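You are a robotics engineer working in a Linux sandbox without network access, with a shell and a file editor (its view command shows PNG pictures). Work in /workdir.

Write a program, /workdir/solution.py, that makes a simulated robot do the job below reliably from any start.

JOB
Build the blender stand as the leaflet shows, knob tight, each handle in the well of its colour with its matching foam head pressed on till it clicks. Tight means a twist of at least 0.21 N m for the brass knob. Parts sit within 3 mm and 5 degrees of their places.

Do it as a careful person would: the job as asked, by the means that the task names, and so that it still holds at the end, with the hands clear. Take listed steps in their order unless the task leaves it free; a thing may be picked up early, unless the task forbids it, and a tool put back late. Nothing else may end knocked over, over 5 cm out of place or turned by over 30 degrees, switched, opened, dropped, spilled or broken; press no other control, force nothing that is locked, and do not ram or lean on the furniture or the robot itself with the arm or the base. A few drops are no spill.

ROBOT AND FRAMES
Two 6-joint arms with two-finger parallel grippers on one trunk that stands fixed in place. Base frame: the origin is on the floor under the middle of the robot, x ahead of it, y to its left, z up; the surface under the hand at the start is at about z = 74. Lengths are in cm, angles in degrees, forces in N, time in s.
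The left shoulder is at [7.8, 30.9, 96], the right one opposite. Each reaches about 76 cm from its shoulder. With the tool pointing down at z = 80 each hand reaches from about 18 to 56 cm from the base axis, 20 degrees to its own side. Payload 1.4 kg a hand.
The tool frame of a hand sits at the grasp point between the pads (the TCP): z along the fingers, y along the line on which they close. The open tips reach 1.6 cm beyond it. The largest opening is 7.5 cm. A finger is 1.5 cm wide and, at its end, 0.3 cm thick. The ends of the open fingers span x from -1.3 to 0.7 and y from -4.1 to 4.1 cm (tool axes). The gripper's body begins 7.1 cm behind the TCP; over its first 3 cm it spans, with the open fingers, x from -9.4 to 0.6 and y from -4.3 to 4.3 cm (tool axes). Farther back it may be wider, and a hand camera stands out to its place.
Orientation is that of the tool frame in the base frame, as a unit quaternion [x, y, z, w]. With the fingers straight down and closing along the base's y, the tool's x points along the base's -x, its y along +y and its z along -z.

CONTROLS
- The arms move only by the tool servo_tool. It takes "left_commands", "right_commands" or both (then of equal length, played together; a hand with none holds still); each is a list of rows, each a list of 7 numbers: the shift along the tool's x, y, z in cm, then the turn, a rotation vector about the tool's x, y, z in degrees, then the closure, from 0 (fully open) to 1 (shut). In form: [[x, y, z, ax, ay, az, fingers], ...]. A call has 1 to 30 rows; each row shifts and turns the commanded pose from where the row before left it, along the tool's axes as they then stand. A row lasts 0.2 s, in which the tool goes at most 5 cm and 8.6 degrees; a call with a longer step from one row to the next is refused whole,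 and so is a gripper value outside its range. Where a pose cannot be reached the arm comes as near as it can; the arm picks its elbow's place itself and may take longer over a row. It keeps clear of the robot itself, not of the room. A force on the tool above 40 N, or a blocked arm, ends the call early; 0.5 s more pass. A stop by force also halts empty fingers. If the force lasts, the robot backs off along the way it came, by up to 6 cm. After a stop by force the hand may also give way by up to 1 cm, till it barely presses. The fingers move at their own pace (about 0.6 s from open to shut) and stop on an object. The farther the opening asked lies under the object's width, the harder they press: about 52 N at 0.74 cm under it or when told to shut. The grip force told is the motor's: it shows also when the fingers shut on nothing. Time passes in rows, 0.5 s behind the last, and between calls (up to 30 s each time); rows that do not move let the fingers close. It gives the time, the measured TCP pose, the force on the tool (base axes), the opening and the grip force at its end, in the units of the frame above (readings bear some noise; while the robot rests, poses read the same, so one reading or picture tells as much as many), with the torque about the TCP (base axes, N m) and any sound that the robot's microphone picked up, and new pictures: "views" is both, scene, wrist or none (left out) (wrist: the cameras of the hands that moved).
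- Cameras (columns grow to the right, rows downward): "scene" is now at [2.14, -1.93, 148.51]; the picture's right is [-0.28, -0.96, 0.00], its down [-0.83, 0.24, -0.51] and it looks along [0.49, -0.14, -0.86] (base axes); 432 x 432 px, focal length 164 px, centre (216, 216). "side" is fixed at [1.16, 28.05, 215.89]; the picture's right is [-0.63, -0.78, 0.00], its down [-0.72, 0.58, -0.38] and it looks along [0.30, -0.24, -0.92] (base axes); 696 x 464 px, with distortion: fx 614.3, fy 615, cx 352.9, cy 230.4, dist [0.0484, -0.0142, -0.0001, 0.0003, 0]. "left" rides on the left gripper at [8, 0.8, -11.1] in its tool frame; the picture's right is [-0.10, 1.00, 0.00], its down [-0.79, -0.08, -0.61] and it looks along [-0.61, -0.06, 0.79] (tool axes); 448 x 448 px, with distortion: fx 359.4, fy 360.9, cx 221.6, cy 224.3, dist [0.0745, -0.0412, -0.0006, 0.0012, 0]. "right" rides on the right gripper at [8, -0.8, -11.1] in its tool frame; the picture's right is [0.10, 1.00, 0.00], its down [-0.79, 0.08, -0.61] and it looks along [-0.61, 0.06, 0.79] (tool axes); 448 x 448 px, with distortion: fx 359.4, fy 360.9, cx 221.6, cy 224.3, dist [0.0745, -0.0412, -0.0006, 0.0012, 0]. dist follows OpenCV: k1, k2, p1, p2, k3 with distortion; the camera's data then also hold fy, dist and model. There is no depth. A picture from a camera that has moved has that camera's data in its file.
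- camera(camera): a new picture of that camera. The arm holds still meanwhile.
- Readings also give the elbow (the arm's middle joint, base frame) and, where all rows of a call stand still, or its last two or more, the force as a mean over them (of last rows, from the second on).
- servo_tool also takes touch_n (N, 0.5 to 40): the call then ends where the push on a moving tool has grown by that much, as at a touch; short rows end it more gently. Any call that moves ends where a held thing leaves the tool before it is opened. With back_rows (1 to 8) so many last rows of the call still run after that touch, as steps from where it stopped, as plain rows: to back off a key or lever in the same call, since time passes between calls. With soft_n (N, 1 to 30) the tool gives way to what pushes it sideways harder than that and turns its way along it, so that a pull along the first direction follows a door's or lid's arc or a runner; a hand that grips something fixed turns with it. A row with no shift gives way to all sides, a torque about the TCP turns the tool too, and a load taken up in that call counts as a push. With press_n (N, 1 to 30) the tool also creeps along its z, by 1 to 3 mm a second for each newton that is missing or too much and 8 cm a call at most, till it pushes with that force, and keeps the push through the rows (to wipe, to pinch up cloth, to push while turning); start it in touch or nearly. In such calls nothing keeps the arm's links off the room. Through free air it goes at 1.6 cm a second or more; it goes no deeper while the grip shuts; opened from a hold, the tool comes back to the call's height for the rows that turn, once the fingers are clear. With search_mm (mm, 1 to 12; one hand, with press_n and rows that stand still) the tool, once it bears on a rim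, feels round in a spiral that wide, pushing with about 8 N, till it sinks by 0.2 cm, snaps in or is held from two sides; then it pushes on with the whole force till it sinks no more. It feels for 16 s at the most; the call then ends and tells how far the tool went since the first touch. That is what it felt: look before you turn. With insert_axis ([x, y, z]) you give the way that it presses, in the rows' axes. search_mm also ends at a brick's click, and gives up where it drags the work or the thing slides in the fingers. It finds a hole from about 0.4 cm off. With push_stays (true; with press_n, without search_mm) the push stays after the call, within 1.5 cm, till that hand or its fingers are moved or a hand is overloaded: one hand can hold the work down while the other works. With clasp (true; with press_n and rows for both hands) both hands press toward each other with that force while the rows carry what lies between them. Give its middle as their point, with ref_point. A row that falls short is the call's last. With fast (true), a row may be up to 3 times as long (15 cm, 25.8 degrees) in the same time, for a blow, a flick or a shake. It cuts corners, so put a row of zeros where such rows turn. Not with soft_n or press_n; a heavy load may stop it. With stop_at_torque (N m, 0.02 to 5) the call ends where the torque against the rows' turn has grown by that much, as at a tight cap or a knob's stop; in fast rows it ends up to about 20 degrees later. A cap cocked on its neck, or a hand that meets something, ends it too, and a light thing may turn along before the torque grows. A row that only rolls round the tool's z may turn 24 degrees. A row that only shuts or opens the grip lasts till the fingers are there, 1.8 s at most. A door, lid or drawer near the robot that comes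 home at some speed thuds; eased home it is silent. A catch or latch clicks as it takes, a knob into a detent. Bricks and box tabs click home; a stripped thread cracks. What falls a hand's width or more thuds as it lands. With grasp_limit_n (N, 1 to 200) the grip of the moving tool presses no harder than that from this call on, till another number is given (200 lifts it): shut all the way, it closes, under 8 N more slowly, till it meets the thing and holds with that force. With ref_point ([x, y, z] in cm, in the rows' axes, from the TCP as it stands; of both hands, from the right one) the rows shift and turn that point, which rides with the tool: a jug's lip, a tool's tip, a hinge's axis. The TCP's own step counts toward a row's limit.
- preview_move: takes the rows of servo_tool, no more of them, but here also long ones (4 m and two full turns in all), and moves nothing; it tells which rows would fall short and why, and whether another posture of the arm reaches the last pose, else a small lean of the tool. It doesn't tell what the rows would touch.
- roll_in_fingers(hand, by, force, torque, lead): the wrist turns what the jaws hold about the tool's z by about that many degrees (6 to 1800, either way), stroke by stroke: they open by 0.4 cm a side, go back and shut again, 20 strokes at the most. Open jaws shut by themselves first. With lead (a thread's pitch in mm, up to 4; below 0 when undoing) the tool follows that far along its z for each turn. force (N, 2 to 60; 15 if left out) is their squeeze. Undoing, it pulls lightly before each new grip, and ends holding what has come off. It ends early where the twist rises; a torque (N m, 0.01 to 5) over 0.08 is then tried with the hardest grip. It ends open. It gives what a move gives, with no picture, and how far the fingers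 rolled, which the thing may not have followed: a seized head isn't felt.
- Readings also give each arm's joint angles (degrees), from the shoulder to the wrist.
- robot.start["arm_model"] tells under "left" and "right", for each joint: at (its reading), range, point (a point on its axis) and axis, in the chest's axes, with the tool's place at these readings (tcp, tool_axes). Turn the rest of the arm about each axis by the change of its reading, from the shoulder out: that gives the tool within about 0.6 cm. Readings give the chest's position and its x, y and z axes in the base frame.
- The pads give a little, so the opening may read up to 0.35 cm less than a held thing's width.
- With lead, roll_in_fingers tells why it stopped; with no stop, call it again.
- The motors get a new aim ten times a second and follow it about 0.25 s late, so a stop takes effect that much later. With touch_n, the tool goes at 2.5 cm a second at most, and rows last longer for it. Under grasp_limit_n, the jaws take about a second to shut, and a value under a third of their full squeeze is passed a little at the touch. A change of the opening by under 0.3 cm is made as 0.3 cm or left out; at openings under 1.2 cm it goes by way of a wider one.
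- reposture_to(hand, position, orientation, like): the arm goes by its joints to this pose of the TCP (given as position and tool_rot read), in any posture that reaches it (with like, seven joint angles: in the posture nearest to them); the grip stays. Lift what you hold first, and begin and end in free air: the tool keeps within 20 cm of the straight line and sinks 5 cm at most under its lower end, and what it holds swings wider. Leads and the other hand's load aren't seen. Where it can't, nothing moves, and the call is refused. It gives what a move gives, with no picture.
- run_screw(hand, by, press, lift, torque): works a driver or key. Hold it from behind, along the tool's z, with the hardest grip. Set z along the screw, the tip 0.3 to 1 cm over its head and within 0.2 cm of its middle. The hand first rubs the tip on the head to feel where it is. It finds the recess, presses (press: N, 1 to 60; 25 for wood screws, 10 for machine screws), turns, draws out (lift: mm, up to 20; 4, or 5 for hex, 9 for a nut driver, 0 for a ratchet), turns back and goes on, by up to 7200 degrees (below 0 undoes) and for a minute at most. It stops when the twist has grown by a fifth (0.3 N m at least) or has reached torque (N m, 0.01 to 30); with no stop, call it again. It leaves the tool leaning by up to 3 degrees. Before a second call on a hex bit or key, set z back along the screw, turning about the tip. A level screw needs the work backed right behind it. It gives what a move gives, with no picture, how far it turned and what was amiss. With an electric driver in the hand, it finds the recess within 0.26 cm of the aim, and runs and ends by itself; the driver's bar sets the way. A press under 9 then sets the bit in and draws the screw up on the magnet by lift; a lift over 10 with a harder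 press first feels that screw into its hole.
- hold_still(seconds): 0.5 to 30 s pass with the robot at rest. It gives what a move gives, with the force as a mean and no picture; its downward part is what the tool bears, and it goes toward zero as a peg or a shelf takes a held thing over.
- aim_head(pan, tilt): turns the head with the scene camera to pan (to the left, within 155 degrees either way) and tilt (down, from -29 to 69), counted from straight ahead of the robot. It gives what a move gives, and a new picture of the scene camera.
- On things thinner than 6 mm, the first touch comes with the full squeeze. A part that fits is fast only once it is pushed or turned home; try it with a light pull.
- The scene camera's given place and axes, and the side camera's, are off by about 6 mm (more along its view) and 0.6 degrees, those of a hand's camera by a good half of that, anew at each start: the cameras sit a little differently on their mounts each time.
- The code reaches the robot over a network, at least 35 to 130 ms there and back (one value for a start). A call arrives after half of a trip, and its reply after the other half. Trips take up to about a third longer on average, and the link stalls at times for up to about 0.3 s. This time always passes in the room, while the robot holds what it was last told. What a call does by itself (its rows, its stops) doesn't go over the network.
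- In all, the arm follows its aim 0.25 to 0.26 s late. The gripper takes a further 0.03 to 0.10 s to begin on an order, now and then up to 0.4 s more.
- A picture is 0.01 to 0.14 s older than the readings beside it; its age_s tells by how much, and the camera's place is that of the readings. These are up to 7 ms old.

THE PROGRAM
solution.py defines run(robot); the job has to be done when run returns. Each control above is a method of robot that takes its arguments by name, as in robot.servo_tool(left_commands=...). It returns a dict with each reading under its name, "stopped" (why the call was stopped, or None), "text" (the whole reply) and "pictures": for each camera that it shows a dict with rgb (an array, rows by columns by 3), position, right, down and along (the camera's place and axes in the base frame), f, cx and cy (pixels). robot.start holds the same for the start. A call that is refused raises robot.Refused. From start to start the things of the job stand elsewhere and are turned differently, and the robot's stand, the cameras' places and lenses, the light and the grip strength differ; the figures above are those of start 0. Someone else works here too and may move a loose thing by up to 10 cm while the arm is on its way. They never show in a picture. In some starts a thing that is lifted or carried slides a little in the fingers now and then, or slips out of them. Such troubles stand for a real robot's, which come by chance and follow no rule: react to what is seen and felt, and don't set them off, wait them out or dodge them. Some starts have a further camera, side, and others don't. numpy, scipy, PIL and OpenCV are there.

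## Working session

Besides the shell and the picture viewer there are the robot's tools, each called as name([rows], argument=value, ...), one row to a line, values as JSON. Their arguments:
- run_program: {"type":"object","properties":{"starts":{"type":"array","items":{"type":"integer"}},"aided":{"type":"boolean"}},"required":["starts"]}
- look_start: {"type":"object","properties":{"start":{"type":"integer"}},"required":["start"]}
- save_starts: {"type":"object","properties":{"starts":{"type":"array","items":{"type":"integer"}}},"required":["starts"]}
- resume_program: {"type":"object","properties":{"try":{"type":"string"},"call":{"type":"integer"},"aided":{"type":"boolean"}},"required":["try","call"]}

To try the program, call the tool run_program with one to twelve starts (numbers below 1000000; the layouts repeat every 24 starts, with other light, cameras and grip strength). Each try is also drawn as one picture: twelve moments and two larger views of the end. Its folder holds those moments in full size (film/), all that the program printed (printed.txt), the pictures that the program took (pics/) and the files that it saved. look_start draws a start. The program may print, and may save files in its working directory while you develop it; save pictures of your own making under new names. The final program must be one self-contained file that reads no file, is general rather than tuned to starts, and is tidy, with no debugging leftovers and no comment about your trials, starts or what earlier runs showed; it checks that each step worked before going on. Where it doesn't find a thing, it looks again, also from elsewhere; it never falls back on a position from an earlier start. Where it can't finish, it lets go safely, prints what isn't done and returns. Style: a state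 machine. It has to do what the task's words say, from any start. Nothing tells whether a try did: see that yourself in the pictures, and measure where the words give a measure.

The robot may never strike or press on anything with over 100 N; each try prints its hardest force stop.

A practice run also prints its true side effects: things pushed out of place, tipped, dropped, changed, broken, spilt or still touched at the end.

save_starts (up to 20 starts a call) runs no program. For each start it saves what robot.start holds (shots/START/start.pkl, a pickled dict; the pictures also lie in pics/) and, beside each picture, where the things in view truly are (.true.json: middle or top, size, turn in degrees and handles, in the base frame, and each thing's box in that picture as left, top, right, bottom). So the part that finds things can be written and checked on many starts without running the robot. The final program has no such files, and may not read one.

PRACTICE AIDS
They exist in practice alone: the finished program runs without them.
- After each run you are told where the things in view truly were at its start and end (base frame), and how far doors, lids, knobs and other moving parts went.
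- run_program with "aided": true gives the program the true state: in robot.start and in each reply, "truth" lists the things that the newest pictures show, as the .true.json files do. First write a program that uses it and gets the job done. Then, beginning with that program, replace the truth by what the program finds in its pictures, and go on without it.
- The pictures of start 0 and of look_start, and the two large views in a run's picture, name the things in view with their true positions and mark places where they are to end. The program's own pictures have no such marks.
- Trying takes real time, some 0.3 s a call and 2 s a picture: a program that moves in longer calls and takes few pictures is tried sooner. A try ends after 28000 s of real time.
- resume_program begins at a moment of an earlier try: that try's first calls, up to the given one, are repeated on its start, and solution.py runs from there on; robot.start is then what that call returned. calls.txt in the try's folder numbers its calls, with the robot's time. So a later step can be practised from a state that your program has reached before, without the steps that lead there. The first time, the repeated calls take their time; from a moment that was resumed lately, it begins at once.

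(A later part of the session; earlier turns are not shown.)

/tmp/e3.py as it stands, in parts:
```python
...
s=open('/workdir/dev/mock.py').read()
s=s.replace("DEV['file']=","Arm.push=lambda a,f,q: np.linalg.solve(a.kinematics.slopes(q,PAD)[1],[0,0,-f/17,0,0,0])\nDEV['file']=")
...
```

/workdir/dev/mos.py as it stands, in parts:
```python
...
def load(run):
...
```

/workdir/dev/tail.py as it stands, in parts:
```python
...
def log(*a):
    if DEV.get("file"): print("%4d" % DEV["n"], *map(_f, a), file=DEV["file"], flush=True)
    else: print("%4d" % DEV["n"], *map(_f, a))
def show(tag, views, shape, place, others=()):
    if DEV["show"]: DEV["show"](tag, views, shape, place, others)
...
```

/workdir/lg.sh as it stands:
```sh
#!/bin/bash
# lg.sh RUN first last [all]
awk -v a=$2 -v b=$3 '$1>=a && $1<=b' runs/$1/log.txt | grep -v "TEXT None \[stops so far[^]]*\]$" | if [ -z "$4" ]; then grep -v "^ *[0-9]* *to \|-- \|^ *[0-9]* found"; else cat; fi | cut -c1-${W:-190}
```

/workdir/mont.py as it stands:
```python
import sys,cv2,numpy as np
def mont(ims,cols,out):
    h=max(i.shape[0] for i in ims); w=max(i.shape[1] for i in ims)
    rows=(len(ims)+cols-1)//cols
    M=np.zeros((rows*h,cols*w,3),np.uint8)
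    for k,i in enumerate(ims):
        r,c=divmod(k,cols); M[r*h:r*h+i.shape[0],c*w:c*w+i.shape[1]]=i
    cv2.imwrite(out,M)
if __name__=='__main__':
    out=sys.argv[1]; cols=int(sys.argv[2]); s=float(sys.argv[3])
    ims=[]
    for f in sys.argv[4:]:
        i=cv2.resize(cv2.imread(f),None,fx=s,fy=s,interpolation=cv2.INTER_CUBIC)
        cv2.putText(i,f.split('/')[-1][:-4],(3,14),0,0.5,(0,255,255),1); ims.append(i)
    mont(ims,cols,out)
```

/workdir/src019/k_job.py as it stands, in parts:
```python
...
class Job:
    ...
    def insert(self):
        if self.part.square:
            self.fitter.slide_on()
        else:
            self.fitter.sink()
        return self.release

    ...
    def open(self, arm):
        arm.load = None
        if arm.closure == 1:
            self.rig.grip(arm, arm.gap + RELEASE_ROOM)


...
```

```bash
cd /workdir && python dev/sum.py 019_start48 019_start49 019_start50 019_start51 019_start58 019_start64 | cut -c1-260
```

```text
== 019_start48

  59 spacer        l c0.7 t35 hv0.1 ms0.1 hd0.1/.92 put t35 s.89 s.91 ck0.08/.00
 114 disc          r c0.2 t15 hv0.3 ms0.1 hd0.1/.94 put t15 s.87 s.89 ck0.07/.89
 165 sleeve        l c15.2 t37 hv0.3 ms0.1 hd0.2/.83 ASIDE t34
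 194 sleeve        r c7.8 t31 hv0.1 ms0.0 hd0.1/.00 ASIDE t55
 224 sleeve        r c0.1 t20 hv0.1 ms0.1 hd0.1/.94 put t20 s.98 s.99 ck0.06/.88
 271 knob          l c0.4 t30 hv0.9 !!the knob isn't where it was.
 288 knob          l c6.4 t5 hv0.1 ms0.1 hd0.1/.88 ASIDE t5
 316 knob          r c0.0 t25 hv0.3 ms0.1 hd0.1/.95 put t25 s.89 s.92 ck0.06/.82
 505 teal handle   r c2.4 t45 hv0.6 ms0.1 hd0.1/.95 put t46 s.89 s.82 ck-0.09/.83
 557 green handle  r c0.3 t20 hv0.2 ms0.1 hd0.3/.60 put t20 s.83 s.85 ck0.00/.84
 608 blue handle   l c0.1 t30 hv0.3 ms0.1 hd0.3/.81 put t27 MV(-0.0,-0.1,-1.2) s.87 s.84 ck-0.07/.78
 658 purple handle l c0.1 t25 hv0.2 ms0.1 hd0.1/.89 put t25 s.83 s.82 ck-0.05/.83
 707 yellow handle r c0.0 t30 hv0.5 ms0.1 hd0.5/.84 put t26 s.85 s.85 ck-0.04/.86
 755 pink handle   l c0.0 t20 hv0.1 ms0.1 hd0.1/.80 put t21 s.80 s.83 ck-0.09/.86
 803 orange handle l c0.1 t30 hv0.3 ms0.1 hd0.4/.84 put t28 s.85 s.84 ck-0.09/.87
 852 red handle    r c0.1 t30 hv0.3 ms0.0 hd0.3/.80 put t31 s.87 s.90 ck-0.10/.78
 901 teal head     r c0.2 t16 hv0.1 ms0.0 hd0.2/.85 put t25 s.70 s.70 SNAP ck-0.05/.87
 938 blue head     l c0.3 t6 hv0.3 ms0.2 hd0.5/.93 ASIDE t6 ck-0.14/.00
 971 blue head     l c0.5 t30 hv0.2 ms0.1 hd0.1/.96 put t27 s.81 s.67 SNAP MV(0.1,-0.1,1.1) ck-0.07/.80
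1009 green head    r c0.3 t20 hv0.2 ms0.1 hd0.1/.87 put t17 s.82 s.79 SNAP ck0.02/.81
1046 yellow head   r c5.9 t39 hv0.3 ms0.1 hd0.0/.87 put t62 MV(-0.1,0.2,-1.6) s.89 s.93 P1 s.83 P2 s.86 MV(1.6,1.9) MV(-0.5,-0.2,1.8) s.83 P3 MV(0.6,0.1,-0.7) s.95 SNAP ck-0.02/.84
1127 purple head   l c0.2 t13 hv0.2 ms0.1 hd0.1/.98 put t13 s.87 s.78 SNAP ck-0.09/.84
1165 pink head     r c0.5 t25 hv0.1 ms0.1 hd0.2/.93 put t19 s.83 s.91 SNAP ck-0.00/.76
1201 orange head   l c1.0 t47 hv0.5 ms0.1 hd0.2/.75 put t44 s.78 s.74 SNAP ck-0.08/.81
1243 red head      l c0.3 t20 hv0.4 ms0.1 hd0.1/.00 put t18 s.77 s.71 SNAP ck-0.11/.78 ck-0.03/.85 ck-0.07/.91 ck-0.06/.87 ck-0.01/.90 ck-0.07/.88 ck-0.04/.91 ck0.02/.90 ck0.01/.92 !!The stand is built.
1289 cpu 332.23 sim 2552.60

== 019_start49

  59 spacer        l c0.9 t45 hv0.1 ms0.1 hd0.1/.80 put t45 s.88 s.81 ck0.04/.92
 117 disc          r c0.2 t30 hv0.1 ms0.1 hd0.2/.94 put t30 s.92 s.85 ck0.08/.94
 176 sleeve        l c1.8 t45 hv0.2 ms0.1 hd0.1/.96 put t45 s.95 s.96 ck0.08/.95
 222 knob          l c5.6 t55 hv0.4 ms0.1 hd0.1/.82 put t46 s.62 s.66 ck0.04/.76
 522 teal handle   r c5.1 t60 hv0.2 ms0.1 hd0.1/.90 put t62 s.83 s.86 ck-0.07/.78
 573 green handle  r c0.6 t40 hv0.2 ms0.1 hd0.3/.73 put t38 MV(0.0,0.3,-0.8) s.84 s.88 ck-0.02/.86
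 624 blue handle   l c1.0 t45 hv0.2 ms0.1 hd0.1/.82 put t48 s.88 s.88 ck-0.09/.93
 673 purple handle l c0.1 t35 hv0.3 ms0.1 hd0.3/.86 put t33 MV(-0.1,-0.3,-0.0) s.93 s.87 ck-0.06/.90
 724 yellow handle r c1.1 t45 hv0.1 ms0.0 hd0.3/.93 put t45 MV(0.1,0.3,-0.1) s.92 s.90 ck-0.04/.93
 773 pink handle   l c0.1 t35 hv0.5 ms0.1 hd0.4/.92 put t32 MV(-0.2,-0.3,0.3) s.90 s.85 ck-0.06/.84
 821 orange handle l c0.5 t40 hv0.3 ms0.1 hd0.3/.86 put t42 s.91 s.91 ck-0.09/.80
 868 red handle    l c1.3 t50 hv0.2 ms0.1 hd0.2/.87 put t50 s.85 s.83 ck-0.11/.89
 917 teal head     r c1.8 t40 hv0.2 ms0.1 hd0.2/.66 put t39 MV(0.3,0.4,0.1) MV(-0.1,-0.2,1.3) MV(0.0,0.1,-1.5) s.74 MV(-0.1,-0.1,1.4) MV(-0.0,0.1,-1.5) s.74 SNAP ck-0.09/.75
 955 blue head     l c2.5 t24 hv0.3 ms0.1 !!the left arm was stopped (stopped in row 2 (l MV(0.1,-0.4,0.5) ck-0.10/.91
 983 blue head     l c3.6 t31 hv0.3 ms0.1 hd0.2/.75 put t41 s.88 s.81 SNAP ck-0.06/.88
1026 green head    r c0.4 t40 hv0.1 ms0.1 hd0.1/.91 put t36 MV(-0.1,0.4,0.3) s.77 s.73 SNAP ck-0.06/.74
1065 yellow head   r c0.2 t31 hv0.1 ms0.1 hd0.3/.82 put t26 s.86 MV(-0.0,-0.3,0.1) s.91 SNAP ck0.11/.76
1103 purple head   l c0.6 t35 hv0.3 ms0.2 hd0.1/.80 put t33 s.79 s.78 P1 s.84 P2 s.80 SNAP ck-0.05/.82
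1166 orange head   r c1.2 t48 hv0.2 ms0.1 !!the orange head isn't in the hand as it shoul !!the orange head isn't in the hand as it shoul ASIDE t20
1197 pink head     r c0.0 t29 hv0.1 ms0.1 hd0.2/.79 put t23 s.71 s.79 P1 s.69 P2 s.67 SNAP ck-0.03/.76
1260 red head      r c0.0 t26 hv0.1 ms0.1 hd0.1/.83 put t20 s.88 s.96 P1 s.93 SNAP ck-0.00/.79 ck-0.07/.86
1320 orange head   l c14.9 t50 hv0.0 ck-0.06/.92
1391 orange head   r c5.0 t35 hv0.1 ms0.2 hd0.1/.73 put t70 s.72 s.80 SNAP ck-0.07/.73 ck-0.06/.82 ck-0.06/.93 ck-0.04/.89 ck0.01/.87 ck0.00/.90 ck-0.05/.86 ck0.07/.91 ck-0.05/.90 !!The stand is built.
1440 cpu 354.34 sim 2699.00

== 019_start50

  59 spacer        l c0.4 t40 hv0.2 ms0.1 hd0.1/.99 put t41 s.94 s.89 ck0.00/.00 ck0.01/.00
 117 disc          r c0.1 t30 hv0.8 !!the disc isn't where it was.
 134 disc          r c0.1 t30 hv0.1 ms0.1 hd0.2/.98 put t30 s.86 s.86 ck0.09/.94
 182 sleeve        l c8.0 t30 hv0.0 ms0.1 hd0.1/.90 ASIDE t54
 212 sleeve        l c0.2 t35 hv0.1 ms0.1 hd0.1/.99 put t35 s.99 s.96 ck0.08/.97
 261 knob          l c0.1 t30 hv0.3 ms0.1 hd0.1/.94 put t30 s.89 s.82 MV(-0.1,-0.2,-1.1) ck0.05/.77
 495 teal handle   l c3.7 t55 hv0.1 ms0.1 hd0.3/.93 put t53 s.88 s.90 ck-0.06/.82
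 546 blue handle   l c0.2 t35 hv0.2 ms0.1 hd0.3/.82 put t33 s.85 s.82 ck-0.05/.72
 596 green handle  r c7.1 t65 hv0.3 ms0.3 hd0.3/.92 put t62 s.89 s.88 ck-0.02/.82
 647 purple handle l c0.0 t30 hv0.3 ms0.1 hd0.2/.79 put t30 s.85 s.88 ck-0.05/.84
 694 yellow handle r c0.1 t30 hv0.6 ms0.0 hd0.5/.86 put t27 s.89 MV(0.2,0.3,0.4) s.89 ck-0.01/.84
 745 orange handle l c0.0 t29 hv0.2 ms0.0 hd0.4/.78 put t27 s.88 s.88 ck-0.08/.77
 794 pink handle   l c0.0 t25 hv0.6 ms0.1 hd0.6/.81 put t21 s.83 s.81 ck-0.10/.82
 842 red handle    l c0.0 t25 hv0.4 ms0.1 hd0.5/.78 put t21 s.87 s.84 ck-0.10/.81
 893 teal head     r c1.2 t37 hv0.1 ms0.0 hd0.2/.83 put t34 s.73 s.80 SNAP ck-0.06/.81
 931 green head    r c0.5 t17 hv0.1 ms0.1 hd0.2/.90 put t30 s.75 s.76 SNAP ck0.06/.67
 970 blue head     l c0.7 t38 hv0.3 ms0.1 hd0.2/.95 put t33 s.81 s.78 SNAP ck-0.10/.81
1010 yellow head   r c0.2 t30 hv0.0 ms0.0 hd0.2/.95 put t21 s.82 s.85 P1 s.88 SNAP ck0.07/.76
1059 purple head   r c0.5 t42 hv0.2 ms0.0 hd0.1/.83 put t36 s.83 s.77 P1 s.85 SNAP ck-0.03/.87
1107 orange head   r c0.5 t16 hv0.2 ms0.0 hd0.2/.91 put t19 s.82 s.73 P1 s.81 SNAP ck0.04/.73
1153 pink head     r c0.0 t27 hv0.1 ms0.1 hd0.2/.89 put t23 s.81 s.81 P1 s.86 P2 s.84 SNAP ck-0.04/.77
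1216 red head      r c0.6 t20 hv0.3 ms0.1 hd0.1/.95 put t17 s.76 s.80 SNAP ck0.03/.77 ck-0.01/.89 ck-0.09/.94 ck-0.02/.92 ck-0.01/.89 ck0.04/.85 ck0.07/.87 ck0.04/.90 ck0.04/.88 !!The stand is built.
1261 cpu 319.95 sim 2328.00

== 019_start51

  58 purple head   r c12.2 t41 hv0.1 ms0.1 hd0.1/.62 ASIDE t57
  87 spacer        l c1.0 t38 hv0.1 ms0.1 hd0.1/.92 put t40 s.86 s.93 ck0.05/.00
 141 disc          r c0.2 t22 hv0.2 ms0.1 hd0.1/.87 put t25 s.84 s.85 ck0.06/.89
 193 sleeve        l c0.3 t40 hv0.1 ms0.0 hd0.1/.93 put t44 s.89 s.92 ck0.03/.95
 240 knob          r c0.2 t30 hv0.2 ms0.1 hd0.1/.98 put t31 s.89 s.91 ck0.06/.92
 437 teal handle   r c0.5 t30 hv0.4 ms0.1 hd0.4/.84 put t27 s.89 s.91 ck-0.06/.89
 486 blue handle   l c0.7 t40 hv0.2 ms0.1 hd0.2/.90 put t41 s.92 s.90 ck-0.11/.84
 538 green handle  r c4.3 t65 hv0.2 ms0.1 hd0.2/.93 put t63 s.92 s.93 ck-0.04/.84
 590 purple handle l c0.0 t30 hv0.4 ms0.0 hd0.1/.87 put t31 s.88 s.87 ck-0.08/.85
 639 yellow handle r c0.0 t30 hv0.4 ms0.0 hd0.6/.83 put t27 s.86 s.84 ck-0.07/.79
 689 pink handle   l c0.0 t15 hv0.3 ms0.0 hd0.2/.73 put t30 s.76 s.86 ck-0.11/.84
 740 orange handle r c0.0 t20 hv0.1 ms0.0 hd0.1/.81 put t20 s.82 s.82 ck-0.09/.79
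 787 red handle    l c0.1 t30 hv0.3 ms0.1 hd0.2/.81 put t32 s.85 s.85 ck-0.12/.76
 836 teal head     l c4.4 t39 hv0.5 ms0.1 hd0.1/.57 put t56 s.84 s.75 s.85 MV(1.4,4.4) !!the teal head isn't in the hand as it should  SNAP hd0.9/.74 put t62 s.70 s.64 P1 s.65 P2 s.67 P3 s.72 P4 s.70 P5 s.75 P6 s.73 P7 s.77 P8 s.68 P9 s.68 P10 s.71 !!the teal 
1041 blue head     r c0.7 t36 hv0.1 ms0.1 hd0.1/.86 put t31 MV(0.2,0.2,2.1) s.75 s.77 SNAP ck-0.05/.94
1081 green head    r c0.5 t25 hv0.2 ms0.1 hd0.1/.87 put t23 s.84 s.84 SNAP ck0.02/.86
1119 yellow head   r c0.4 t26 hv0.1 ms0.1 hd0.2/.93 put t21 s.74 s.83 P1 s.81 SNAP ck0.00/.77 ck-0.11/.77
1171 purple head   l c0.4 t30 hv0.5 ms0.1 hd0.1/.95 put t28 s.84 s.86 SNAP ck0.02/.81
1211 orange head   r c0.3 t20 hv0.3 ms0.1 hd0.1/.96 put t18 s.85 s.73 P1 s.86 SNAP ck-0.04/.77
1259 pink head     r c0.0 t28 hv0.1 ms0.1 hd0.2/.91 put t24 s.76 s.76 SNAP ck-0.01/.76
1297 red head      r c0.6 t25 hv0.2 ms0.1 hd0.1/.93 put t23 s.97 s.95 SNAP ck0.04/.85 ck1.14/.26 ck0.83/.59
1359 teal handle   r c25.9 t34 hv0.5 ms0.3 hd0.3/.90 ASIDE t2
1389 teal handle   l c9.7 t34 hv0.7 ms0.0 hd0.2/.91 put t49 s.89 !!the teal handle or the stand has shifted. ASIDE t53
1432 teal handle   r c8.1 t34 hv0.2 ms0.1 hd0.1/.86 put t49 s.87 s.92 ck-0.10/.89
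1481 teal head     r c1.1 t35 hv0.1 ms0.1 hd0.2/.95 put t29 MV(0.2,0.2,0.1) s.79 s.76 SNAP ck-0.11/.77 ck-0.07/.91 ck-0.04/.90 ck-0.00/.87 ck0.01/.86 ck0.01/.86 ck-0.01/.85 ck0.01/.87 ck-0.01/.93 !!The stand is built.
1526 cpu 393.31 sim 2860.60

== 019_start58

  59 spacer        l c0.6 t40 hv0.1 ms0.0 hd0.1/.91 put t41 s.89 s.87 ck0.03/.86
 115 disc          r c0.4 t40 hv0.1 ms0.1 hd0.0/.98 put t40 s.85 s.69 ck0.12/.95
 167 sleeve        l c0.7 t25 hv0.1 ms0.1 hd0.1/.99 put t25 s.99 s.95 ck0.13/.96
 211 knob          l c0.0 t25 hv0.0 ms0.2 hd0.0/.93 put t25 s.75 s.79 P1 s.78 MV(0.0,0.4,-2.9) ck0.09/.71
 449 teal handle   l c0.3 t30 hv0.3 ms0.0 hd0.4/.86 put t28 MV(-0.2,-0.4,-0.1) s.91 s.92 ck-0.01/.89
 498 blue handle   l c0.4 t30 hv0.2 ms0.1 hd0.2/.89 put t29 s.85 s.82 ck-0.03/.81
 550 green handle  l c1.8 t31 hv0.2 ms0.0 hd0.3/.90 put t29 MV(0.1,0.3,0.3) s.88 s.86 ck-0.05/.85
 601 purple handle l c0.0 t30 hv0.2 ms0.0 hd0.2/.91 put t29 s.90 s.87 ck-0.04/.81
 649 yellow handle l c0.5 t29 hv0.2 ms0.1 hd0.6/.82 put t31 s.82 s.84 ck-0.06/.80
 698 pink handle   l c0.0 t20 hv0.2 ms0.1 hd0.2/.84 put t19 s.84 s.82 ck-0.08/.83
 745 orange handle l c0.1 t35 hv0.3 ms0.0 hd0.5/.88 put t33 s.87 s.86 ck-0.12/.85
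 795 red handle    l c1.7 t30 hv0.1 ms0.1 hd0.2/.93 put t55 s.88 s.88 ck-0.10/.88
 843 teal head     r c3.8 t38 hv0.1 ms0.1 hd0.1/.87 put t56 s.74 MV(0.1,-0.3,-0.5) s.74 s.84 SNAP ck-0.09/.76
 889 blue head     l c0.4 t25 hv0.5 ms0.1 hd0.1/.98 put t23 s.80 s.83 P1 s.78 P2 s.82 SNAP ck-0.00/.77
 950 green head    r c0.9 t40 hv0.2 ms0.1 hd0.2/.75 put t38 s.78 s.78 SNAP MV(-0.1,0.3,0.7) ck-0.02/.77
 990 purple head   r c3.3 t37 hv0.2 ms0.1 hd0.1/.74 put t56 s.87 s.77 SNAP ck-0.03/.85
1030 yellow head   r c0.4 t30 hv0.2 ms0.1 hd0.2/.93 put t28 s.71 s.76 P1 s.74 P2 s.76 MV(-0.4,-0.2,0.5) s.76 P3 MV(0.3,0.2,-0.1) s.82 MV(1.9,1.8) MV(-0.1,-0.3,-2.1) MV(1.9,1.8) s.82 SNAP !!the right arm was stopped (stopped in row 3 ( MV(0.2,0.4,2.8) ck-0.07/.
1133 yellow handle r c1.5 t36 hv0.6 ms0.1 hd0.3/.46 put t34 !!the yellow handle isn't in the hand as it sho !!the yellow handle isn't in the hand as it sho ASIDE t34
1184 yellow handle r c3.9 t38 hv0.3 POP ms0.1 hd0.2/.41 put t46 MV(-0.2,0.3,0.6) s.66 s.56 P1 s.63 ck-0.11/.53 !!the yellow head is nowhere to be seen.
1296 pink head     l c0.0 t35 hv0.3 ms0.1 hd0.2/.87 put t30 s.78 s.73 SNAP ck0.01/.78
1336 orange head   r c0.2 t37 hv0.2 ms0.1 hd0.1/.93 put t29 s.92 s.90 P1 s.83 P2 s.90 SNAP ck0.05/.79
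1397 red head      l c0.3 t26 hv0.1 ms0.1 hd0.1/.98 put t22 s.86 s.78 SNAP ck-0.01/.81 ck-0.03/.67 MV(0.2,-0.3,-0.6) ck0.01/.71
1448 yellow handle r c3.6 t44 hv0.3 !!the yellow handle isn't where it was.
1457 yellow handle r c3.6 t46 hv0.1 !!the yellow handle isn't where it was.
1466 yellow handle r c3.5 t46 hv0.3 ms0.1 !!the fingers missed the yellow handle.
1482 yellow handle r c2.9 t37 hv0.7 !!the yellow handle isn't where it was.
1491 yellow handle r c2.9 t37 hv0.4 !!the yellow handle isn't where it was. !!Not done: yellow handle, yellow head.
1496 cpu 375.70 sim 2879.80

== 019_start64

  58 orange head   r c8.9 t60 hv0.6
  77 orange head   r c8.9 t60 hv0.3
  96 orange head   r c8.9 t60 hv0.3
 115 orange head   r c8.7 t60 hv0.7
 134 orange head   r c8.6 t60 hv0.5
 154 spacer        l c0.6 t40 hv0.1 ms0.0 hd0.1/.59 put t41 s.95 s.90 ck0.04/.00
 205 disc          r c3.3 t55 hv0.2 ms0.1 hd0.0/.94 put t55 s.89 s.93 ck0.12/.00
 255 sleeve        l c2.9 t50 hv0.2 ms0.1 hd0.1/.89 put t50 s.88 s.97 ck0.11/.89
 307 yellow handle l c10.8 t35 hv0.1 ms0.0 hd0.1/.84 ASIDE t36
 336 knob          l c0.4 t40 hv0.1 ms0.1 hd0.0/.95 put t39 s.90 s.90 ck0.09/.76
 575 teal handle   l c9.3 t70 hv0.5 ms0.1 hd0.5/.87 put t64 s.92 s.92 ck-0.01/.93
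 625 green handle  r c2.9 t60 hv0.2 ms0.1 hd0.1/.87 put t60 s.93 s.91 ck0.00/.92
 676 blue handle   l c1.2 t45 hv0.2 ms0.0 hd0.3/.92 put t44 s.92 s.93 ck-0.03/.88
 726 yellow handle l c1.1 t45 hv0.1 ms0.0 hd0.2/.89 put t44 s.93 s.89 ck-0.06/.84
 774 purple handle l c0.1 t35 hv0.2 ms0.0 hd0.2/.89 put t34 s.89 s.92 ck-0.07/.83
 824 orange handle l c0.1 t35 hv0.3 ms0.0 hd0.3/.89 put t31 s.88 s.92 ck-0.11/.82
 874 pink handle   l c0.0 t30 hv0.4 ms0.0 hd0.4/.88 put t27 s.86 s.85 ck-0.11/.84
 923 red handle    l c2.7 t55 hv0.0 ms0.1 hd0.1/.91 put t55 s.93 s.93 ck-0.12/.89
 972 teal head     l c4.1 t45 hv0.4 ms0.1 hd0.1/.87 put t44 s.79 s.79 SNAP ck-0.07/.88
1017 green head    l c8.6 t54 hv0.2 ms0.1 hd0.1/.82 put t47 s.86 s.83 P1 s.88 SNAP ck-0.02/.96
1070 blue head     l c3.7 t33 hv0.3 ms0.1 hd0.2/.00 ASIDE t33 ck-0.07/.94
1101 blue head     l c1.3 t40 hv0.2 ms0.0 hd0.1/.77 put t38 s.86 s.78 SNAP ck-0.02/.78
1139 yellow head   r c2.5 t57 hv0.3 ms0.1 hd0.1/.69 put t48 s.79 s.86 SNAP ck-0.07/.79
1179 purple head   l c4.3 t26 hv0.6 ms0.2 hd0.1/.75 put t27 s.86 !!the purple head or the stand has shifted. hd0.2/.86 ASIDE t20 ck-0.16/.95
1222 purple head   l c1.7 t41 hv0.2 ms0.0 hd0.1/.80 put t34 s.88 s.86 SNAP ck-0.04/.87
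1262 pink head     l c1.3 t45 hv0.4 ms0.1 hd0.1/.79 put t43 s.84 s.74 SNAP ck-0.08/.74
1304 red head      l c0.1 t31 hv0.1 ms0.1 hd0.1/.00 put t25 s.90 s.88 SNAP ck0.02/.86 ck-0.13/.97
1346 orange head   r c8.8 t60 hv0.2 ck-0.16/.98
1370 orange head   r c7.0 t60 hv0.5 ck-0.18/.97
1393 orange head   r c6.8 t60 hv0.5 !!Not done: orange head.
1409 cpu 326.99 sim 2780.20
```

```bash
cd /workdir && for d in runs/019_*; do echo "== $d"; grep "turner\|wring" $d/log.txt | cut -c1-330; grep "stroke" $d/log.txt | awk '{printf "%s%s ", int($3), ($4=="True"?"*":"")}'; echo; done
```

```text
== runs/019_start48
 343   turner 60.00 -60.00
 496   wring [0 -0.02 0.15 0.23 0.20 0.21 0.13 0.18 0.24 0.27 0.23 0.30 0.28 0.32 0.34 0.32 0.35 0.35] drag 0.14 F [1.01 -0.80 18.50] turned 9.12 miss [0.35 0.21 0.27 -1.12 -0.15 -1.78]
59 179 298 418 537 657 776 896 1015 1135 1255 1374 1494 1613 1733 1852 1971 2091 2147* 
== runs/019_start49
 250   turner 35.00 -35.00
 514   wring [0 -0.26 -0.04 0.04 0.18 0.14 0.18 0.22 0.25 0.22 0.21 0.20 0.19 0.21 0.21 0.21 0.27 0.25 0.25 0.24 0.32 0.34 0.34 0.34 0.30 0.33 0.31 0.31 0.29 0.42 0.36] drag 0.23 F [-3.97 1.87 16.10] turned 18.98 miss [1.09 0.20 0.57 -1.05 2.14 -0.86]
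34 103 172 241 310 379 448 517 587 656 725 793 862 931 1000 1069 1138 1207 1276 1345 1414 1483 1552 1621 1690 1759 1828 1897 1966 2035 2104 2174 2205* 
== runs/019_start50
 289   turner 40.00 -50.00
 487   wring [0 -0.26 -0.00 0.17 0.19 0.19 0.21 0.19 0.22 0.21 0.23 0.22 0.22 0.34 0.33 0.37 0.30 0.31 0.31 0.38 0.43] drag 0.14 F [1.37 -2.31 16.58] turned 10.91 miss [0.56 0.10 0.36 -1.21 0.84 -2.05]
49 139 228 317 407 496 585 675 765 854 944 1033 1123 1213 1302 1392 1481 1571 1660 1750 1839 1929 2019 2108 2164* 
== runs/019_start51
 268   turner 60.00 -60.00
 428   wring [0 -0.14 0.04 0.12 0.08 0.13 0.13 0.13 0.19 0.16 0.18 0.21 0.21 0.24 0.24 0.17 0.28 0.29 0.29 0.27 0.22 0.39 0.28 0.36 0.36] drag 0.14 F [2.30 -0.04 16.13] turned 14.30 miss [0.26 0.09 0.25 -0.83 0.22 -1.60]
59 179 298 417 537 657 776 896 1016 1135 1255 1374 1494 1613 1733 1852 1972 2092 2157* 
== runs/019_start52
 238   turner 60.00 -60.00
 392   wring [0 -0.16 0.15 0.16 0.17 0.19 0.23 0.22 0.21 0.22 0.25 0.24 0.22 0.28 0.29 0.32 0.29 0.36 0.37] drag 0.13 F [-1.74 -2.10 18.93] turned 9.71 miss [0.07 0.07 0.43 -0.91 -0.30 -1.99]
59 178 298 418 537 657 776 895 1015 1134 1254 1373 1493 1613 1732 1852 1971 2090 2175* 
== runs/019_start58
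 246   turner 60.00 -60.00
 420   wring [0 -0.13 0.10 0.14 0.14 0.18 0.22 0.21 0.28 0.25 0.26 0.31 0.30 0.33 0.27 0.30 0.32 0.28 0.28 0.31 0.28 0.33 0.26 0.26 0.28 0.27 0.29 0.25 0.26 0.25 0.25 0.27 0.24 0.28 0.17 0.21 0.27 0.28 0.28] drag 0.11 F [2.43 -1.88 16.28] turned 24.41 miss [0.12 -0.01 0.52 0.08 -0.15 -1.66]
 441   wring [0 -0.06 0.15 0.19 0.29 0.35 0.37] drag 0.11 F [-2.53 0.74 18.90] turned 1.72 miss [0.25 0.24 0.30 -1.13 0.06 -1.46]
60 179 299 419 539 659 779 899 1018 1138 1258 1377 1497 1617 1737 1856 1976 2096 2159* 2187* 
== runs/019_start59
 268   turner 60.00 -60.00
 435   wring [0 -0.16 0.09 0.16 0.14 0.17 0.12 0.10 0.16 0.18 0.20 0.23 0.11 0.14 0.28 0.34 0.22 0.26 0.38 0.30 0.32 0.27 0.34 0.42 0.38] drag 0.14 F [-1.29 -2.93 18.84] turned 14.23 miss [0.37 0.07 0.24 -1.13 0.22 -1.51]
59 179 298 417 536 656 775 895 1014 1133 1252 1372 1491 1610 1730 1850 1969 2088 2208 2278* 
== runs/019_start60
 243   turner 60.00 -60.00
 417   wring [0 -0.18 0.16 0.10 0.10 0.16 0.13 0.20 0.16 0.22 0.20 0.26 0.21 0.22 0.23 0.22 0.20 0.12 0.13 0.12 0.16 0.10 0.06 0.10 0.05 0.05 0.06 0.05 0.08 0.11 0.17 0.21 0.18 0.30 0.28 0.30 0.31 0.32 0.33] drag 0.14 F [-0.72 -0.94 15.98] turned 25.26 miss [0.47 -0.29 0.53 0.25 0.61 -1.04]
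59 179 298 418 538 658 777 897 1016 1136 1255 1375 1495 1615 1735 1854 1974 2094 2177* 
== runs/019_start62

== runs/019_start64
 362   turner 45.00 -45.00
 567   wring [0 -0.23 -0.05 0.04 0.11 0.13 0.14 0.19 0.21 0.28 0.24 0.25 0.24 0.27 0.21 0.21 0.27 0.23 0.35 0.21 0.29 0.32 0.38 0.33 0.38 0.35 0.41 0.38] drag 0.18 F [-2.20 -0.51 17.16] turned 16.25 miss [0.43 -0.01 0.53 -1.46 0.36 -1.33]
44 133 222 311 401 490 579 668 757 847 936 1025 1114 1204 1293 1383 1472 1561 1650 1739 1829 1918 2007 2097 2163* 
== runs/019_start65
 358   turner 35.00 -25.00
 662   wring [0 -0.24 -0.07 -0.03 -0.07 -0.03 -0.09 -0.08 -0.03 -0.02 0.03 0.05 0.07 0.09 0.14 0.06 0.10 0.13 0.17 0.18 0.22 0.19 0.21 0.25 0.29 0.27 0.24 0.29 0.30 0.30 0.31 0.34 0.36 0.34 0.39 0.39] drag 0.16 F [-1.41 0.89 13.58] turned 21.82 miss [0.29 -0.28 0.46 0.04 0.21 -2.33]
24 83 143 202 261 321 380 439 498 557 617 676 735 794 854 913 973 1032 1092 1151 1211 1270 1329 1388 1448 1507 1566 1625 1685 1744 1804 1863 1923 1982 2042 2101 2161 2173* 
== runs/019_start70
 271   turner 55.00 -60.00
 440   wring [0 -0.07 0.06 0.13 0.16 0.23 0.23 0.21 0.22 0.24 0.25 0.26 0.29 0.38 0.34 0.27 0.39 0.33 0.38 0.39] drag 0.14 F [-3.36 -2.71 17.17] turned 10.91 miss [0.33 0.08 0.36 -1.07 0.46 -1.26]
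59 174 289 403 518 633 747 862 977 1091 1206 1320 1435 1550 1665 1779 1894 2008 2123 2238 2248* 
```

```bash
cd /workdir && W=210 ./lg.sh 019_start58 1028 1150 all | grep -v "  to [0-9].*F \[.* [-0-9]\.[0-9]*\] T" | head -150
```

```text
1030 inspect yellow head [39.04 -16.22 74.82] slope 0.00 yaw 0.00 share 0.75 110 like 0.92 [0.00 0.00 0.00 35.07 30.49 143.44 163.35] [1.67 1.67 1.67 1.54 1.39 1.13 1.12]
1030 -- plan yellow head
1030 -- approach yellow head
1030 pick right cost 0.38 angles [22.25 23.30 135.06 -8.34 -1.37 -2.38] tilt 30.00
1033 hover [-0.09 -0.23 0.25] share 0.87 71
1033 -- descend yellow head
1037 -- grasp yellow head
1039 grasp: miss [-0.02 0.04 0.05 -0.00 0.08 -0.02] gap 2.59 of 2.79 force [-2.12 -0.24 2.38] moved [-0.13 -0.01 0.02 0.01 -0.14 -0.05] sag [-0.33 0.09 -0.60 0.43 -0.08 -0.17]
1040 -- heft yellow head
1041 held [0.20 0.06 -0.12 0.81 -2.44 0.04] share 0.93 51 gap 2.59
1041 -- carry yellow head
1041 put True [51.18 2.06 83.96] slope 0.00 angles [35.47 51.12 59.93 41.30 1.03 2.55] tilt 27.66
1042 -- align yellow head
1042 observer -103.14 [-10.18 24.57 4.69]
1044    to 2.73 [0.01 0.09 0.06 -0.04 -0.06 -0.14] F [-9.71 -6.46 -2.07] T [0.07 -0.03 0.02] rise 2.79
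1048   handle [-0.07 -0.01 -0.07 -0.48 0.56] 0.87 95
1048   sight: change [0.15 0.21 -0.02 -3.80 -0.99 -0.28] share 0.71 60 at [0.12 0.06 2.05 -3.95 -0.87 -0.54] [0.10 0.10]
1053   handle [-0.06 -0.01 -0.08 -0.34 0.71] 0.87 71
1053   sight: change [-0.04 -0.08 -0.18 -2.43 1.87 -0.04] share 0.76 78 at [-0.15 -0.12 0.78 -2.29 2.05 -0.03] [0.10 0.10]
1053 -- press_on yellow head
1057    press 4 [0.37 0.29 0.43 0.60 -0.99 0.03] F [-0.69 -0.44 8.61] gap 2.56 rise 0.58
1058    press 8 [0.35 0.31 0.34 0.49 -0.83 -0.06] F [-1.53 -1.32 11.56] gap 2.56 rise 0.55
1059   PECK 1
1060    to 1.02 [-0.02 0.04 -0.17 0.32 -0.01 -0.06] F [0.20 0.50 -3.56] T [0.01 -0.05 -0.02] rise 0.86
1061    to 1.45 [-0.08 0.03 -0.10 0.30 0.05 -0.05] F [0.28 0.38 -3.65] T [0.02 -0.11 0.03] rise 1.35
1062   handle [-0.04 -0.03 -0.07 0.06 -0.03] 0.85 85
1062   sight: change [-0.14 0.01 -0.02 -2.17 6.60 0.82] share 0.74 59 at [-0.13 0.12 1.34 -1.87 6.64 0.79] [0.10 0.10]
1063    to 1.15 [0.05 -0.07 -0.06 -0.18 -0.03 -0.01] F [7.31 4.44 -0.70] T [-0.02 0.08 0.08] rise 1.09
1069    press 4 [0.40 0.15 0.39 0.33 -0.90 -0.19] F [-3.00 -2.64 8.18] gap 2.54 rise 0.53
1070    press 8 [0.38 0.12 0.28 0.26 -0.67 -0.30] F [-1.74 -1.33 10.49] gap 2.54 rise 0.47
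1071    press 12 [0.39 -0.01 0.21 0.34 -0.75 -0.30] F [0.83 0.29 14.01] gap 2.54 rise 0.47
1072   PECK 2
1073    to 1.02 [-0.06 0.00 0.01 0.04 0.19 -0.14] F [0.39 0.34 -4.13] T [0.06 -0.03 0.03] rise 1.03
1074    to 1.45 [-0.00 0.07 -0.09 -0.01 0.20 -0.14] F [0.07 -0.24 -3.64] T [0.04 -0.06 0.05] rise 1.36
1075   handle [0.02 -0.09 -0.07 -0.75 -0.12] 0.83 96
1075   sight: change [0.00 -0.16 -0.03 -0.58 3.01 -0.09] share 0.76 56 at [-0.04 -0.14 1.34 -0.59 3.20 -0.24] [0.10 0.10]
1076    to 1.15 [-0.00 0.03 -0.05 -0.10 0.28 -0.39] F [7.53 4.27 -0.97] T [0.00 0.09 -0.02] rise 1.10
1082    to -0.00 [0.39 0.21 0.40 0.26 -0.77 -0.14] F [1.35 0.72 6.20] T [-0.03 0.03 -0.08] rise 0.49
1083    press 4 [0.34 0.17 0.23 0.15 -0.52 -0.14] F [-6.22 -4.43 6.29] gap 2.38 rise 0.33
1084    press 8 [0.29 0.14 0.07 0.10 -0.61 -0.06] F [-4.05 -3.08 9.89] gap 2.38 rise 0.25
1085    press 12 [0.26 0.07 -0.04 0.02 -0.49 -0.14] F [-2.79 -1.89 14.04] gap 2.38 rise 0.23
1086   stand moved [-0.37 -0.25 -0.00 0.00 -0.00 0.52] 0.72 151
1086   handle [0.01 -0.05 -0.03 -2.04 1.06] 0.93 74
1086   sight: change [0.03 -0.00 0.25 -5.25 10.05 0.04] share 0.76 38 at [0.49 0.03 0.17 -5.21 9.58 -0.55] [0.10 0.10]
1087   PECK 3
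1088    to 1.01 [-0.08 -0.14 -0.22 -0.60 0.03 0.09] F [7.41 4.90 -3.33] T [-0.08 0.10 -0.05] rise 0.79
1089    to 1.45 [-0.07 -0.07 -0.06 -0.34 -0.06 0.26] F [1.03 1.00 -3.48] T [0.02 -0.10 -0.04] rise 1.39
1090   stand moved [0.28 0.21 -0.00 0.00 0.00 -0.08] 0.91 166
1090   handle [-0.00 -0.01 0.58 -0.88 -2.39] 0.81 101
1090   sight: change [-0.13 0.07 -0.43 3.19 4.14 -0.32] share 0.82 50 at [-0.03 -0.06 0.35 2.81 4.09 0.04] [0.10 0.10]
1091    to 0.17 [-0.18 -0.00 -0.06 -0.11 0.28 0.07] F [5.31 2.83 -0.92] T [0.03 0.15 0.02] rise 0.11
1092    to -0.02 [-0.09 -0.12 -0.02 -0.08 0.06 -0.00] F [-2.80 -2.31 2.48] T [-0.01 0.09 0.01] rise -0.03
1093    to -0.21 [-0.07 0.03 0.06 -0.04 -0.09 0.06] F [-0.64 -1.13 3.87] T [0.01 0.13 0.03] rise -0.11
1094    to -0.40 [-0.01 -0.08 0.10 -0.04 -0.10 -0.07] F [0.22 -0.26 3.57] T [0.00 0.15 0.00] rise -0.26
1095    press 4 [-0.07 0.00 -0.52 -0.29 -0.12 -0.13] F [-1.77 -1.62 4.98] gap 2.35 rise -0.45
1096    press 8 [-0.02 -0.17 -0.65 -0.23 -0.22 -0.14] F [0.29 0.35 7.29] gap 2.35 rise -0.54
1097    press 12 [-0.19 -0.25 -0.85 -0.63 0.19 -0.13] F [-2.25 -1.03 8.05] gap 2.24 rise -0.72
1098    press 16 [-0.27 -0.39 -1.01 -0.79 0.35 -0.13] F [0.01 -0.18 12.00] gap 2.22 rise -0.79
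1099    press 20 [-0.23 -0.55 -1.15 -0.85 0.39 -0.17] F [-2.65 -1.04 15.29] gap 2.22 rise -0.86
1100   stand sought 0.48 107 [1.88 1.78] []
1100   stand moved [-0.14 -0.34 -0.00 -0.00 0.00 -2.06] 0.48 107
1100   stand sought 0.52 104 [1.87 1.79] []
1100   handle [0.10 -0.04 -0.07 -2.07 0.77] 0.84 66
1100   sight: change [0.37 0.25 0.69 3.77 -10.24 -0.25] share 0.82 61 at [0.05 -0.13 0.18 3.13 -9.78 1.74] [0.10 0.10]
1101    press 24 [-0.00 -0.19 0.05 2.99 -9.68 1.73] F [-2.10 -0.68 17.45] gap 2.22 rise 0.39
1102    TEXT stopped in row 3 (right hand): the held thing left the tool; the commanded pose is now the measured one [heard: snap stopped in row 3 (right hand): the held thing left the tool; the commanded pose 
1102 PRINT Trouble: the right arm was stopped (stopped in row 3 (right hand): the held thing left the tool; the commanded pose is now the measured one).
1102 -- recover yellow head
1102 -- open_up yellow head
1104 -- choose yellow head
1104 -- locate yellow head
1107   stand moved [0.24 0.39 0.00 -0.00 0.00 2.83] 0.88 68
1107 check yellow handle [0.00 -0.12 -0.07] slope 2.33 yaw 19.58 share 0.66 21 sz 0.08 [0.10]
1110   stand moved [0.10 -0.31 -0.00 0.00 0.00 -1.14] 0.90 198
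1110 check yellow handle [0.08 0.07 -0.20] slope 1.67 yaw 19.49 share 0.62 30 sz 0.08 [0.10]
1110 -- choose yellow head
1110 -- locate yellow handle
1115 inspect yellow handle [48.00 6.70 81.10] slope 53.92 yaw 13.24 share 0.49 82 like 0.67 [0.88 41.52 9.92 53.92 65.63] [0.81 0.95 0.70 1.17 0.97]
1119 inspect yellow handle [49.32 6.93 80.78] slope 49.91 yaw 6.66 share 0.41 69 like 0.70 [1.62 41.38 12.64 49.91 89.62] [0.86 1.03 0.87 1.10 0.92]
1123 inspect yellow handle [54.58 1.60 81.30] slope 44.55 yaw 3.50 share 0.42 53 like 0.57 [12.18 44.55 0.00 49.31 99.00] [0.83 1.00 0.72 0.89 0.99]
1129 seek 0.68 [48.90 7.17 81.08] 52.44
1133 inspect yellow handle [49.35 7.29 81.32] slope 55.00 yaw 8.12 share 0.54 83 like 0.68 [55.73 55.00 10.86 58.35 92.98] [1.19 1.21 0.92 1.19 0.97]
1133 -- plan yellow handle
1133 -- approach yellow handle
1133 pick right cost 1.49 angles [24.15 46.96 76.54 28.28 -22.73 70.27] tilt 35.64
1137 hover [0.56 0.22 0.20] share 0.49 39
1137 -- descend yellow handle
1141 -- grasp yellow handle
1143 grasp: miss [-0.01 -0.02 -0.07 -0.08 0.05 0.27] gap 2.53 of 2.50 force [2.12 -1.63 5.52] moved [0.21 0.02 -0.19 -0.28 0.87 1.11] sag [-0.01 -0.21 0.48 -0.34 0.05 0.23]
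1144 -- heft yellow handle
1145   slid? [2.26 -1.72 -0.01 -14.18 -17.48 -0.99] 0.42 31 was 0.46 44
1145   slid? [2.47 -1.89 0.07 -15.53 -19.11 -1.08] 0.47 36 was 0.46 44
1145 held [-0.17 -0.21 -0.28 -2.43 0.66 0.02] share 0.46 44 gap 2.42
1145 -- carry yellow handle
1145 put True [51.30 1.76 76.16] slope 0.00 angles [31.90 47.91 71.66 29.33 -13.50 -15.61] tilt 33.64
1146 -- align yellow handle
1146 observer -102.08 [-19.23 19.23 12.68]
1150   slid? [-2.53 1.35 1.11 18.05 33.19 2.95] 0.32 49 was 0.33 50
1150   slid? [-1.82 0.85 0.67 13.25 27.95 3.24] 0.29 45 was 0.33 50
1150 PRINT Trouble: the yellow handle isn't in the hand as it should be.
1150 -- recover yellow handle
```

```bash
cd /workdir && cat src/g_measure.py; cat dev/rp.py dev/pic.py dev/crop.py
```

```text
# ---------------------------------------------------------------------------------------------- measuring

UNANCHORED = 4.0  # pixels that a picture may be off if only the arm's joints tell where it was taken


def sights_of(bench, views, part):
    return [(view, view.hands + bench.hiders((part.name,))) for view in views]


def darkness(view, place, radii, height, order):
    """The pattern of dark spots that repeats so often round an axis: its phase is order times their angle."""
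    points = np.array([ring(radius, height, 96) for radius in radii])
    pixels = view.project(apply(place, points))
    shown = sample(view.free, pixels) > 0.99
    values = sample(view.mask("bright"), pixels)
    values = (values[shown].mean() - values) * shown if shown.any() else 0 * values
    return (values * np.exp(1j * order * np.arctan2(points[..., 1], points[..., 0]))).mean()


def keyed(part, place, views):
    """An upright part's pose spun so that its x axis is square to its bore."""
    def pattern(radii, height, order):
        return sum(darkness(view, on_bore(view, part, place)[0], radii, height, order) * view.pose[2, 2] ** 4 for view in views)

    spin = math.degrees(np.angle(-pattern((0.56, 0.6, 0.64), part.height, 4))) / 4
    if part.name == "disc":
        spin += wrap(math.degrees(np.angle(pattern((6.0, 6.2, 6.4), 0.6, 8))) / 8 - spin, 45)
    return place @ pose(rotation=about(Z, spin))


def measure(bench, views, part, rough):
    """Fits a loose part to close pictures from its rough pose."""
    sights, shape, place = sights_of(bench, views, part), part.outline, rough
    for spans in ((8, 5, 3), (3, 2)):
        pivot = nudged(place, np.r_[part.height / 2 * Z, 0, 0, 0])
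        place = (found := fit(sights, shape, place, pivot, [0.4, 0.4, 0.4, 12, 12, 0.01], spans, 1.0)).pose
    if part.reversible and place[2, 2] < 0:
        place = place @ pose(part.height * Z, about(X, 180))
    floor = bench.floor(place[:3, 3])
    if slope_of(place) < (2 if part.name == "disc" else 9) and abs(place[2, 3] - floor) < 0.35:
        upright = pose(np.r_[apply(place, part.height / 2 * Z)[:2], floor])
        standing = fit(sights, shape, upright, upright, [0.3, 0.3, 0.03, 0.05, 0.05, 0.01], (3, 2), 1.0)
        if standing.count > 0.9 * found.count:
            place, found = standing.pose, standing
    if part.square and slope_of(place) < 25:
        place = keyed(part, place, views)
        place = fit(sights, part.shape, place, place, [0.05, 0.05, 0.03, 0.1, 0.1, 4], (2.5, 2), 1.0).pose
    return found._replace(pose=place)


def stand_in(bench, views, extra):
    """The sights of the stand in some pictures, and its shape: the plate and what sits on the post."""
    stand, others = PLATE + POST, list(extra)
    for part in bench.parts.values():
        if part.seated and part.square:
            stand += part.shape.placed(inverse(bench.plate) @ part.pose)
        elif part.pose is not None:
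            others.append((part.shape, part.pose))
    return [(view, view.hands + others) for view in views], stand


def follow_stand(bench, views, extra):
    """Notes it if some pictures show that the stand has slid or turned."""
    def seen_near(plate):
        sights, stand = stand_in(bench, views, extra)
        return refit(sights, stand, plate, plate, [0.5, 0.5, 0.01, 0.01, 0.01, 3], 2.5)

    for _ in range(3):
        found = seen_near(bench.plate)
        if found.share < 0.55:
            spots = [spot_plate(view, bench.plate[:2, 3] - 12, bench.plate[:2, 3] + 12) for view in views]
            others = [seen_near(plate) for plate, score in spots if score > 2]
            log("  stand sought", found.share, found.count, [score for _, score in spots], [[f.share, f.count, step_to(bench.plate, f.pose)] for f in others])  # dev
            found = max([found] + [other for other in others if other.share > 0.55], key=lambda option: option.count)
        step = step_to(bench.plate, found.pose) * [1, 1, 0, 0, 0, 1]
        if found.share < 0.45 or found.spread[5, 5] > 0.4 ** 2 or np.hypot(*step[:2]) < 0.3 and abs(step[5]) < 1:
            return
        log("  stand moved", step, found.share, found.count)  # dev
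        bench.move_stand(nudged(bench.plate, step))


def anchor(sight, shape, place, target):
    """Mends a camera's pose so that a shape is seen where it is; gives the pixels that it may still be off."""
    found = refit([sight], shape, place, pose(target), [0.2, 0.2, 0.2, 0.4, 0.4, 0.5])
    if found.share < 0.35 or found.count < 15:
        return UNANCHORED
    sight[0].pose = place @ inverse(found.pose) @ sight[0].pose
    return 0.1


def measure_held(bench, arm, views, sigma, slack=0.05):
    """Notes how a part lies in a hand; sigma is along the tool's axes, at the pads."""
    part, held = arm.load
    sights, pads = sights_of(bench, views, part), arm.tool @ pose(PAD)
    found = refit(sights, part.known_shape, arm.tool @ held, pads, sigma, slack)
    if found.share < 0.68:
        x, z, tilt = (a.ravel() for a in np.meshgrid(np.arange(-1.6, 1.7, 0.4), np.arange(-1.6, 1.7, 0.4), np.arange(-40, 41, 8)))
        slid = pads @ pose(np.c_[x, 0 * x, z], about(Y, tilt)) @ pose(-PAD) @ held
        scores = likeness(views, part, slid[:, :3, 3], slid[:, :3, 2]) - 0.03 * np.hypot(np.hypot(x, z), tilt / 20)
        for start in slid[np.argsort(-scores)[:2]]:
            other = fit(sights, part.known_shape, start, pads, [0.3, 0.15, 0.3, 2, 8, 2], (10, 6, 3, 2), slack)
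            log("  slid?", step_to(arm.tool @ held, other.pose), other.share, other.count, "was", found.share, found.count)  # dev
            if other.share > 0.6 and other.count > 1.15 * found.count:
                found = other
    if found.share < 0.4:
        show("held", views, part.shape, found.pose)  # dev
        raise Trouble(f"the {part.name} isn't in the hand as it should be")
    arm.load = Load(part, inverse(arm.tool) @ found.pose)
    return found


def confirm(bench, views, slack, part):
    """Whether anchored pictures show a part in its seat."""
    loose = 0.15 if part.kind in ("handle", "head") else 0.03
    found = refit(sights_of(bench, views, part), part.shape, part.pose, pose(apply(part.pose, part.grip * Z)),
                  [loose, loose, 0.3, 10 * loose, 10 * loose, 2], slack)
    miss = apply(found.pose, part.height / 2 * Z) - apply(bench.seat(part), part.height / 2 * Z)
    log("check", part.name, miss, "slope", slope_of(found.pose), "yaw", wrap(heading(found.pose[:3, 0]) - heading(bench.plate[:3, 0]), 90), "share", found.share, found.count, "sz", found.spread[2, 2] ** 0.5, slack)  # dev
    show("check", views, part.shape, found.pose)  # dev
    if found.share < 0.45 or found.spread[2, 2] > 0.08 ** 2:
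        return False
    if abs(miss[2]) > 0.28 or np.hypot(*miss[:2]) > 0.4 or slope_of(found.pose) > 5:
        return False
    part.pose = found.pose if part.kind in ("disc", "handle", "head") else part.pose
    return True
from replay import *
import lib
a=sys.argv; replay('/workdir/runs/'+a[1],int(a[2]),int(a[3]),a[4].split(',') if len(a)>4 else None,quiet=True)
import sys,glob,pickle,os,cv2; sys.path.insert(0,'/workdir')
from mont import mont
# pic.py RUN call[:cam] ... -> v/show.png (whole pictures)
run='/workdir/runs/'+sys.argv[1]; L=pickle.load(open(run+'/log.pkl','rb'))
num=dict(zip([i for i,l in enumerate(L) if l[2]['pictures']],sorted({int(os.path.basename(f).split('_')[0]) for f in glob.glob(run+'/pics/*.png')})))
ims=[]
for a in sys.argv[2:]:
    i=int(a.split(':')[0]); i=max(k for k in num if k<=i)
    for c in L[i][2]['pictures']:
        if ':' in a and c[0]!=a.split(':')[1][0]: continue
        im=cv2.resize(cv2.imread('%s/pics/%03d_%s.png'%(run,num[i],c)),(448,448)); im=(255*(im/255.)**0.7).astype('uint8'); cv2.putText(im,'%d %s'%(i,c),(3,16),0,.6,(0,0,255),2); ims.append(im)
mont(ims,min(3,len(ims)),'/workdir/v/show.png')
"""crop.py RUN call[:cam]... : enlarged, brightened crops round the pads (own camera) -> v/show.png"""
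import sys,glob,pickle,os,cv2,numpy as np; sys.path.insert(0,'/workdir')
from mont import mont
ims=[]
for a in sys.argv[1:]:
    r,i,c,*b=a.split(':'); run='/workdir/runs/'+r; L=pickle.load(open(run+'/log.pkl','rb')); i=int(i)
    num=dict(zip([i for i,l in enumerate(L) if l[2]['pictures']],sorted({int(os.path.basename(f).split('_')[0]) for f in glob.glob(run+'/pics/*.png')})))
    i=max(k for k in num if k<=i); c={'l':'left','r':'right'}[c]; im=cv2.imread('%s/pics/%03d_%s.png'%(run,num[i],c)); x,y,h=map(int,b) if b else (222,190,60)
    im=cv2.resize(im[y-h:y+h,x-h:x+h],(400,400),interpolation=cv2.INTER_CUBIC)[::-1,::-1]; im=(255*(im/255.)**0.6).astype('uint8'); cv2.putText(im,'%s %d %s'%(r[4:],i,c),(3,16),0,.6,(0,0,255),2); ims.append(im)
mont(ims,min(3,len(ims)),'/workdir/v/show.png')
```

```bash
cd /workdir && python dev/pic.py 019_start58 1048 1053 1062 1075 1086 1090 1100 >/dev/null; python - <<'EOF'
import sys,glob,pickle,os,cv2,numpy as np; sys.path.insert(0,'/workdir')
from mont import mont
run='/workdir/runs/019_start58'; L=pickle.load(open(run+'/log.pkl','rb'))
num=dict(zip([i for i,l in enumerate(L) if l[2]['pictures']],sorted({int(os.path.basename(f).split('_')[0]) for f in glob.glob(run+'/pics/*.png')})))
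ims=[]
for c,(x,y,h) in (('right',(222,190,60)),('left',(224,150,50))):
  for i in (1048,1053,1062,1075,1086,1090,1100):
    i=max(k for k in num if k<=i); im=cv2.imread('%s/pics/%03d_%s.png'%(run,num[i],c))
    im=cv2.resize(im[y-h:y+h,x-h:x+h],(300,300),interpolation=cv2.INTER_CUBIC)[::-1,::-1]; im=(255*(im/255.)**0.6).astype('uint8'); cv2.putText(im,'%d %s'%(i,c),(3,16),0,.6,(0,0,255),2); ims.append(im)
mont(ims,4,'/workdir/v/show.png')
EOF
```

```text
(no output)
```

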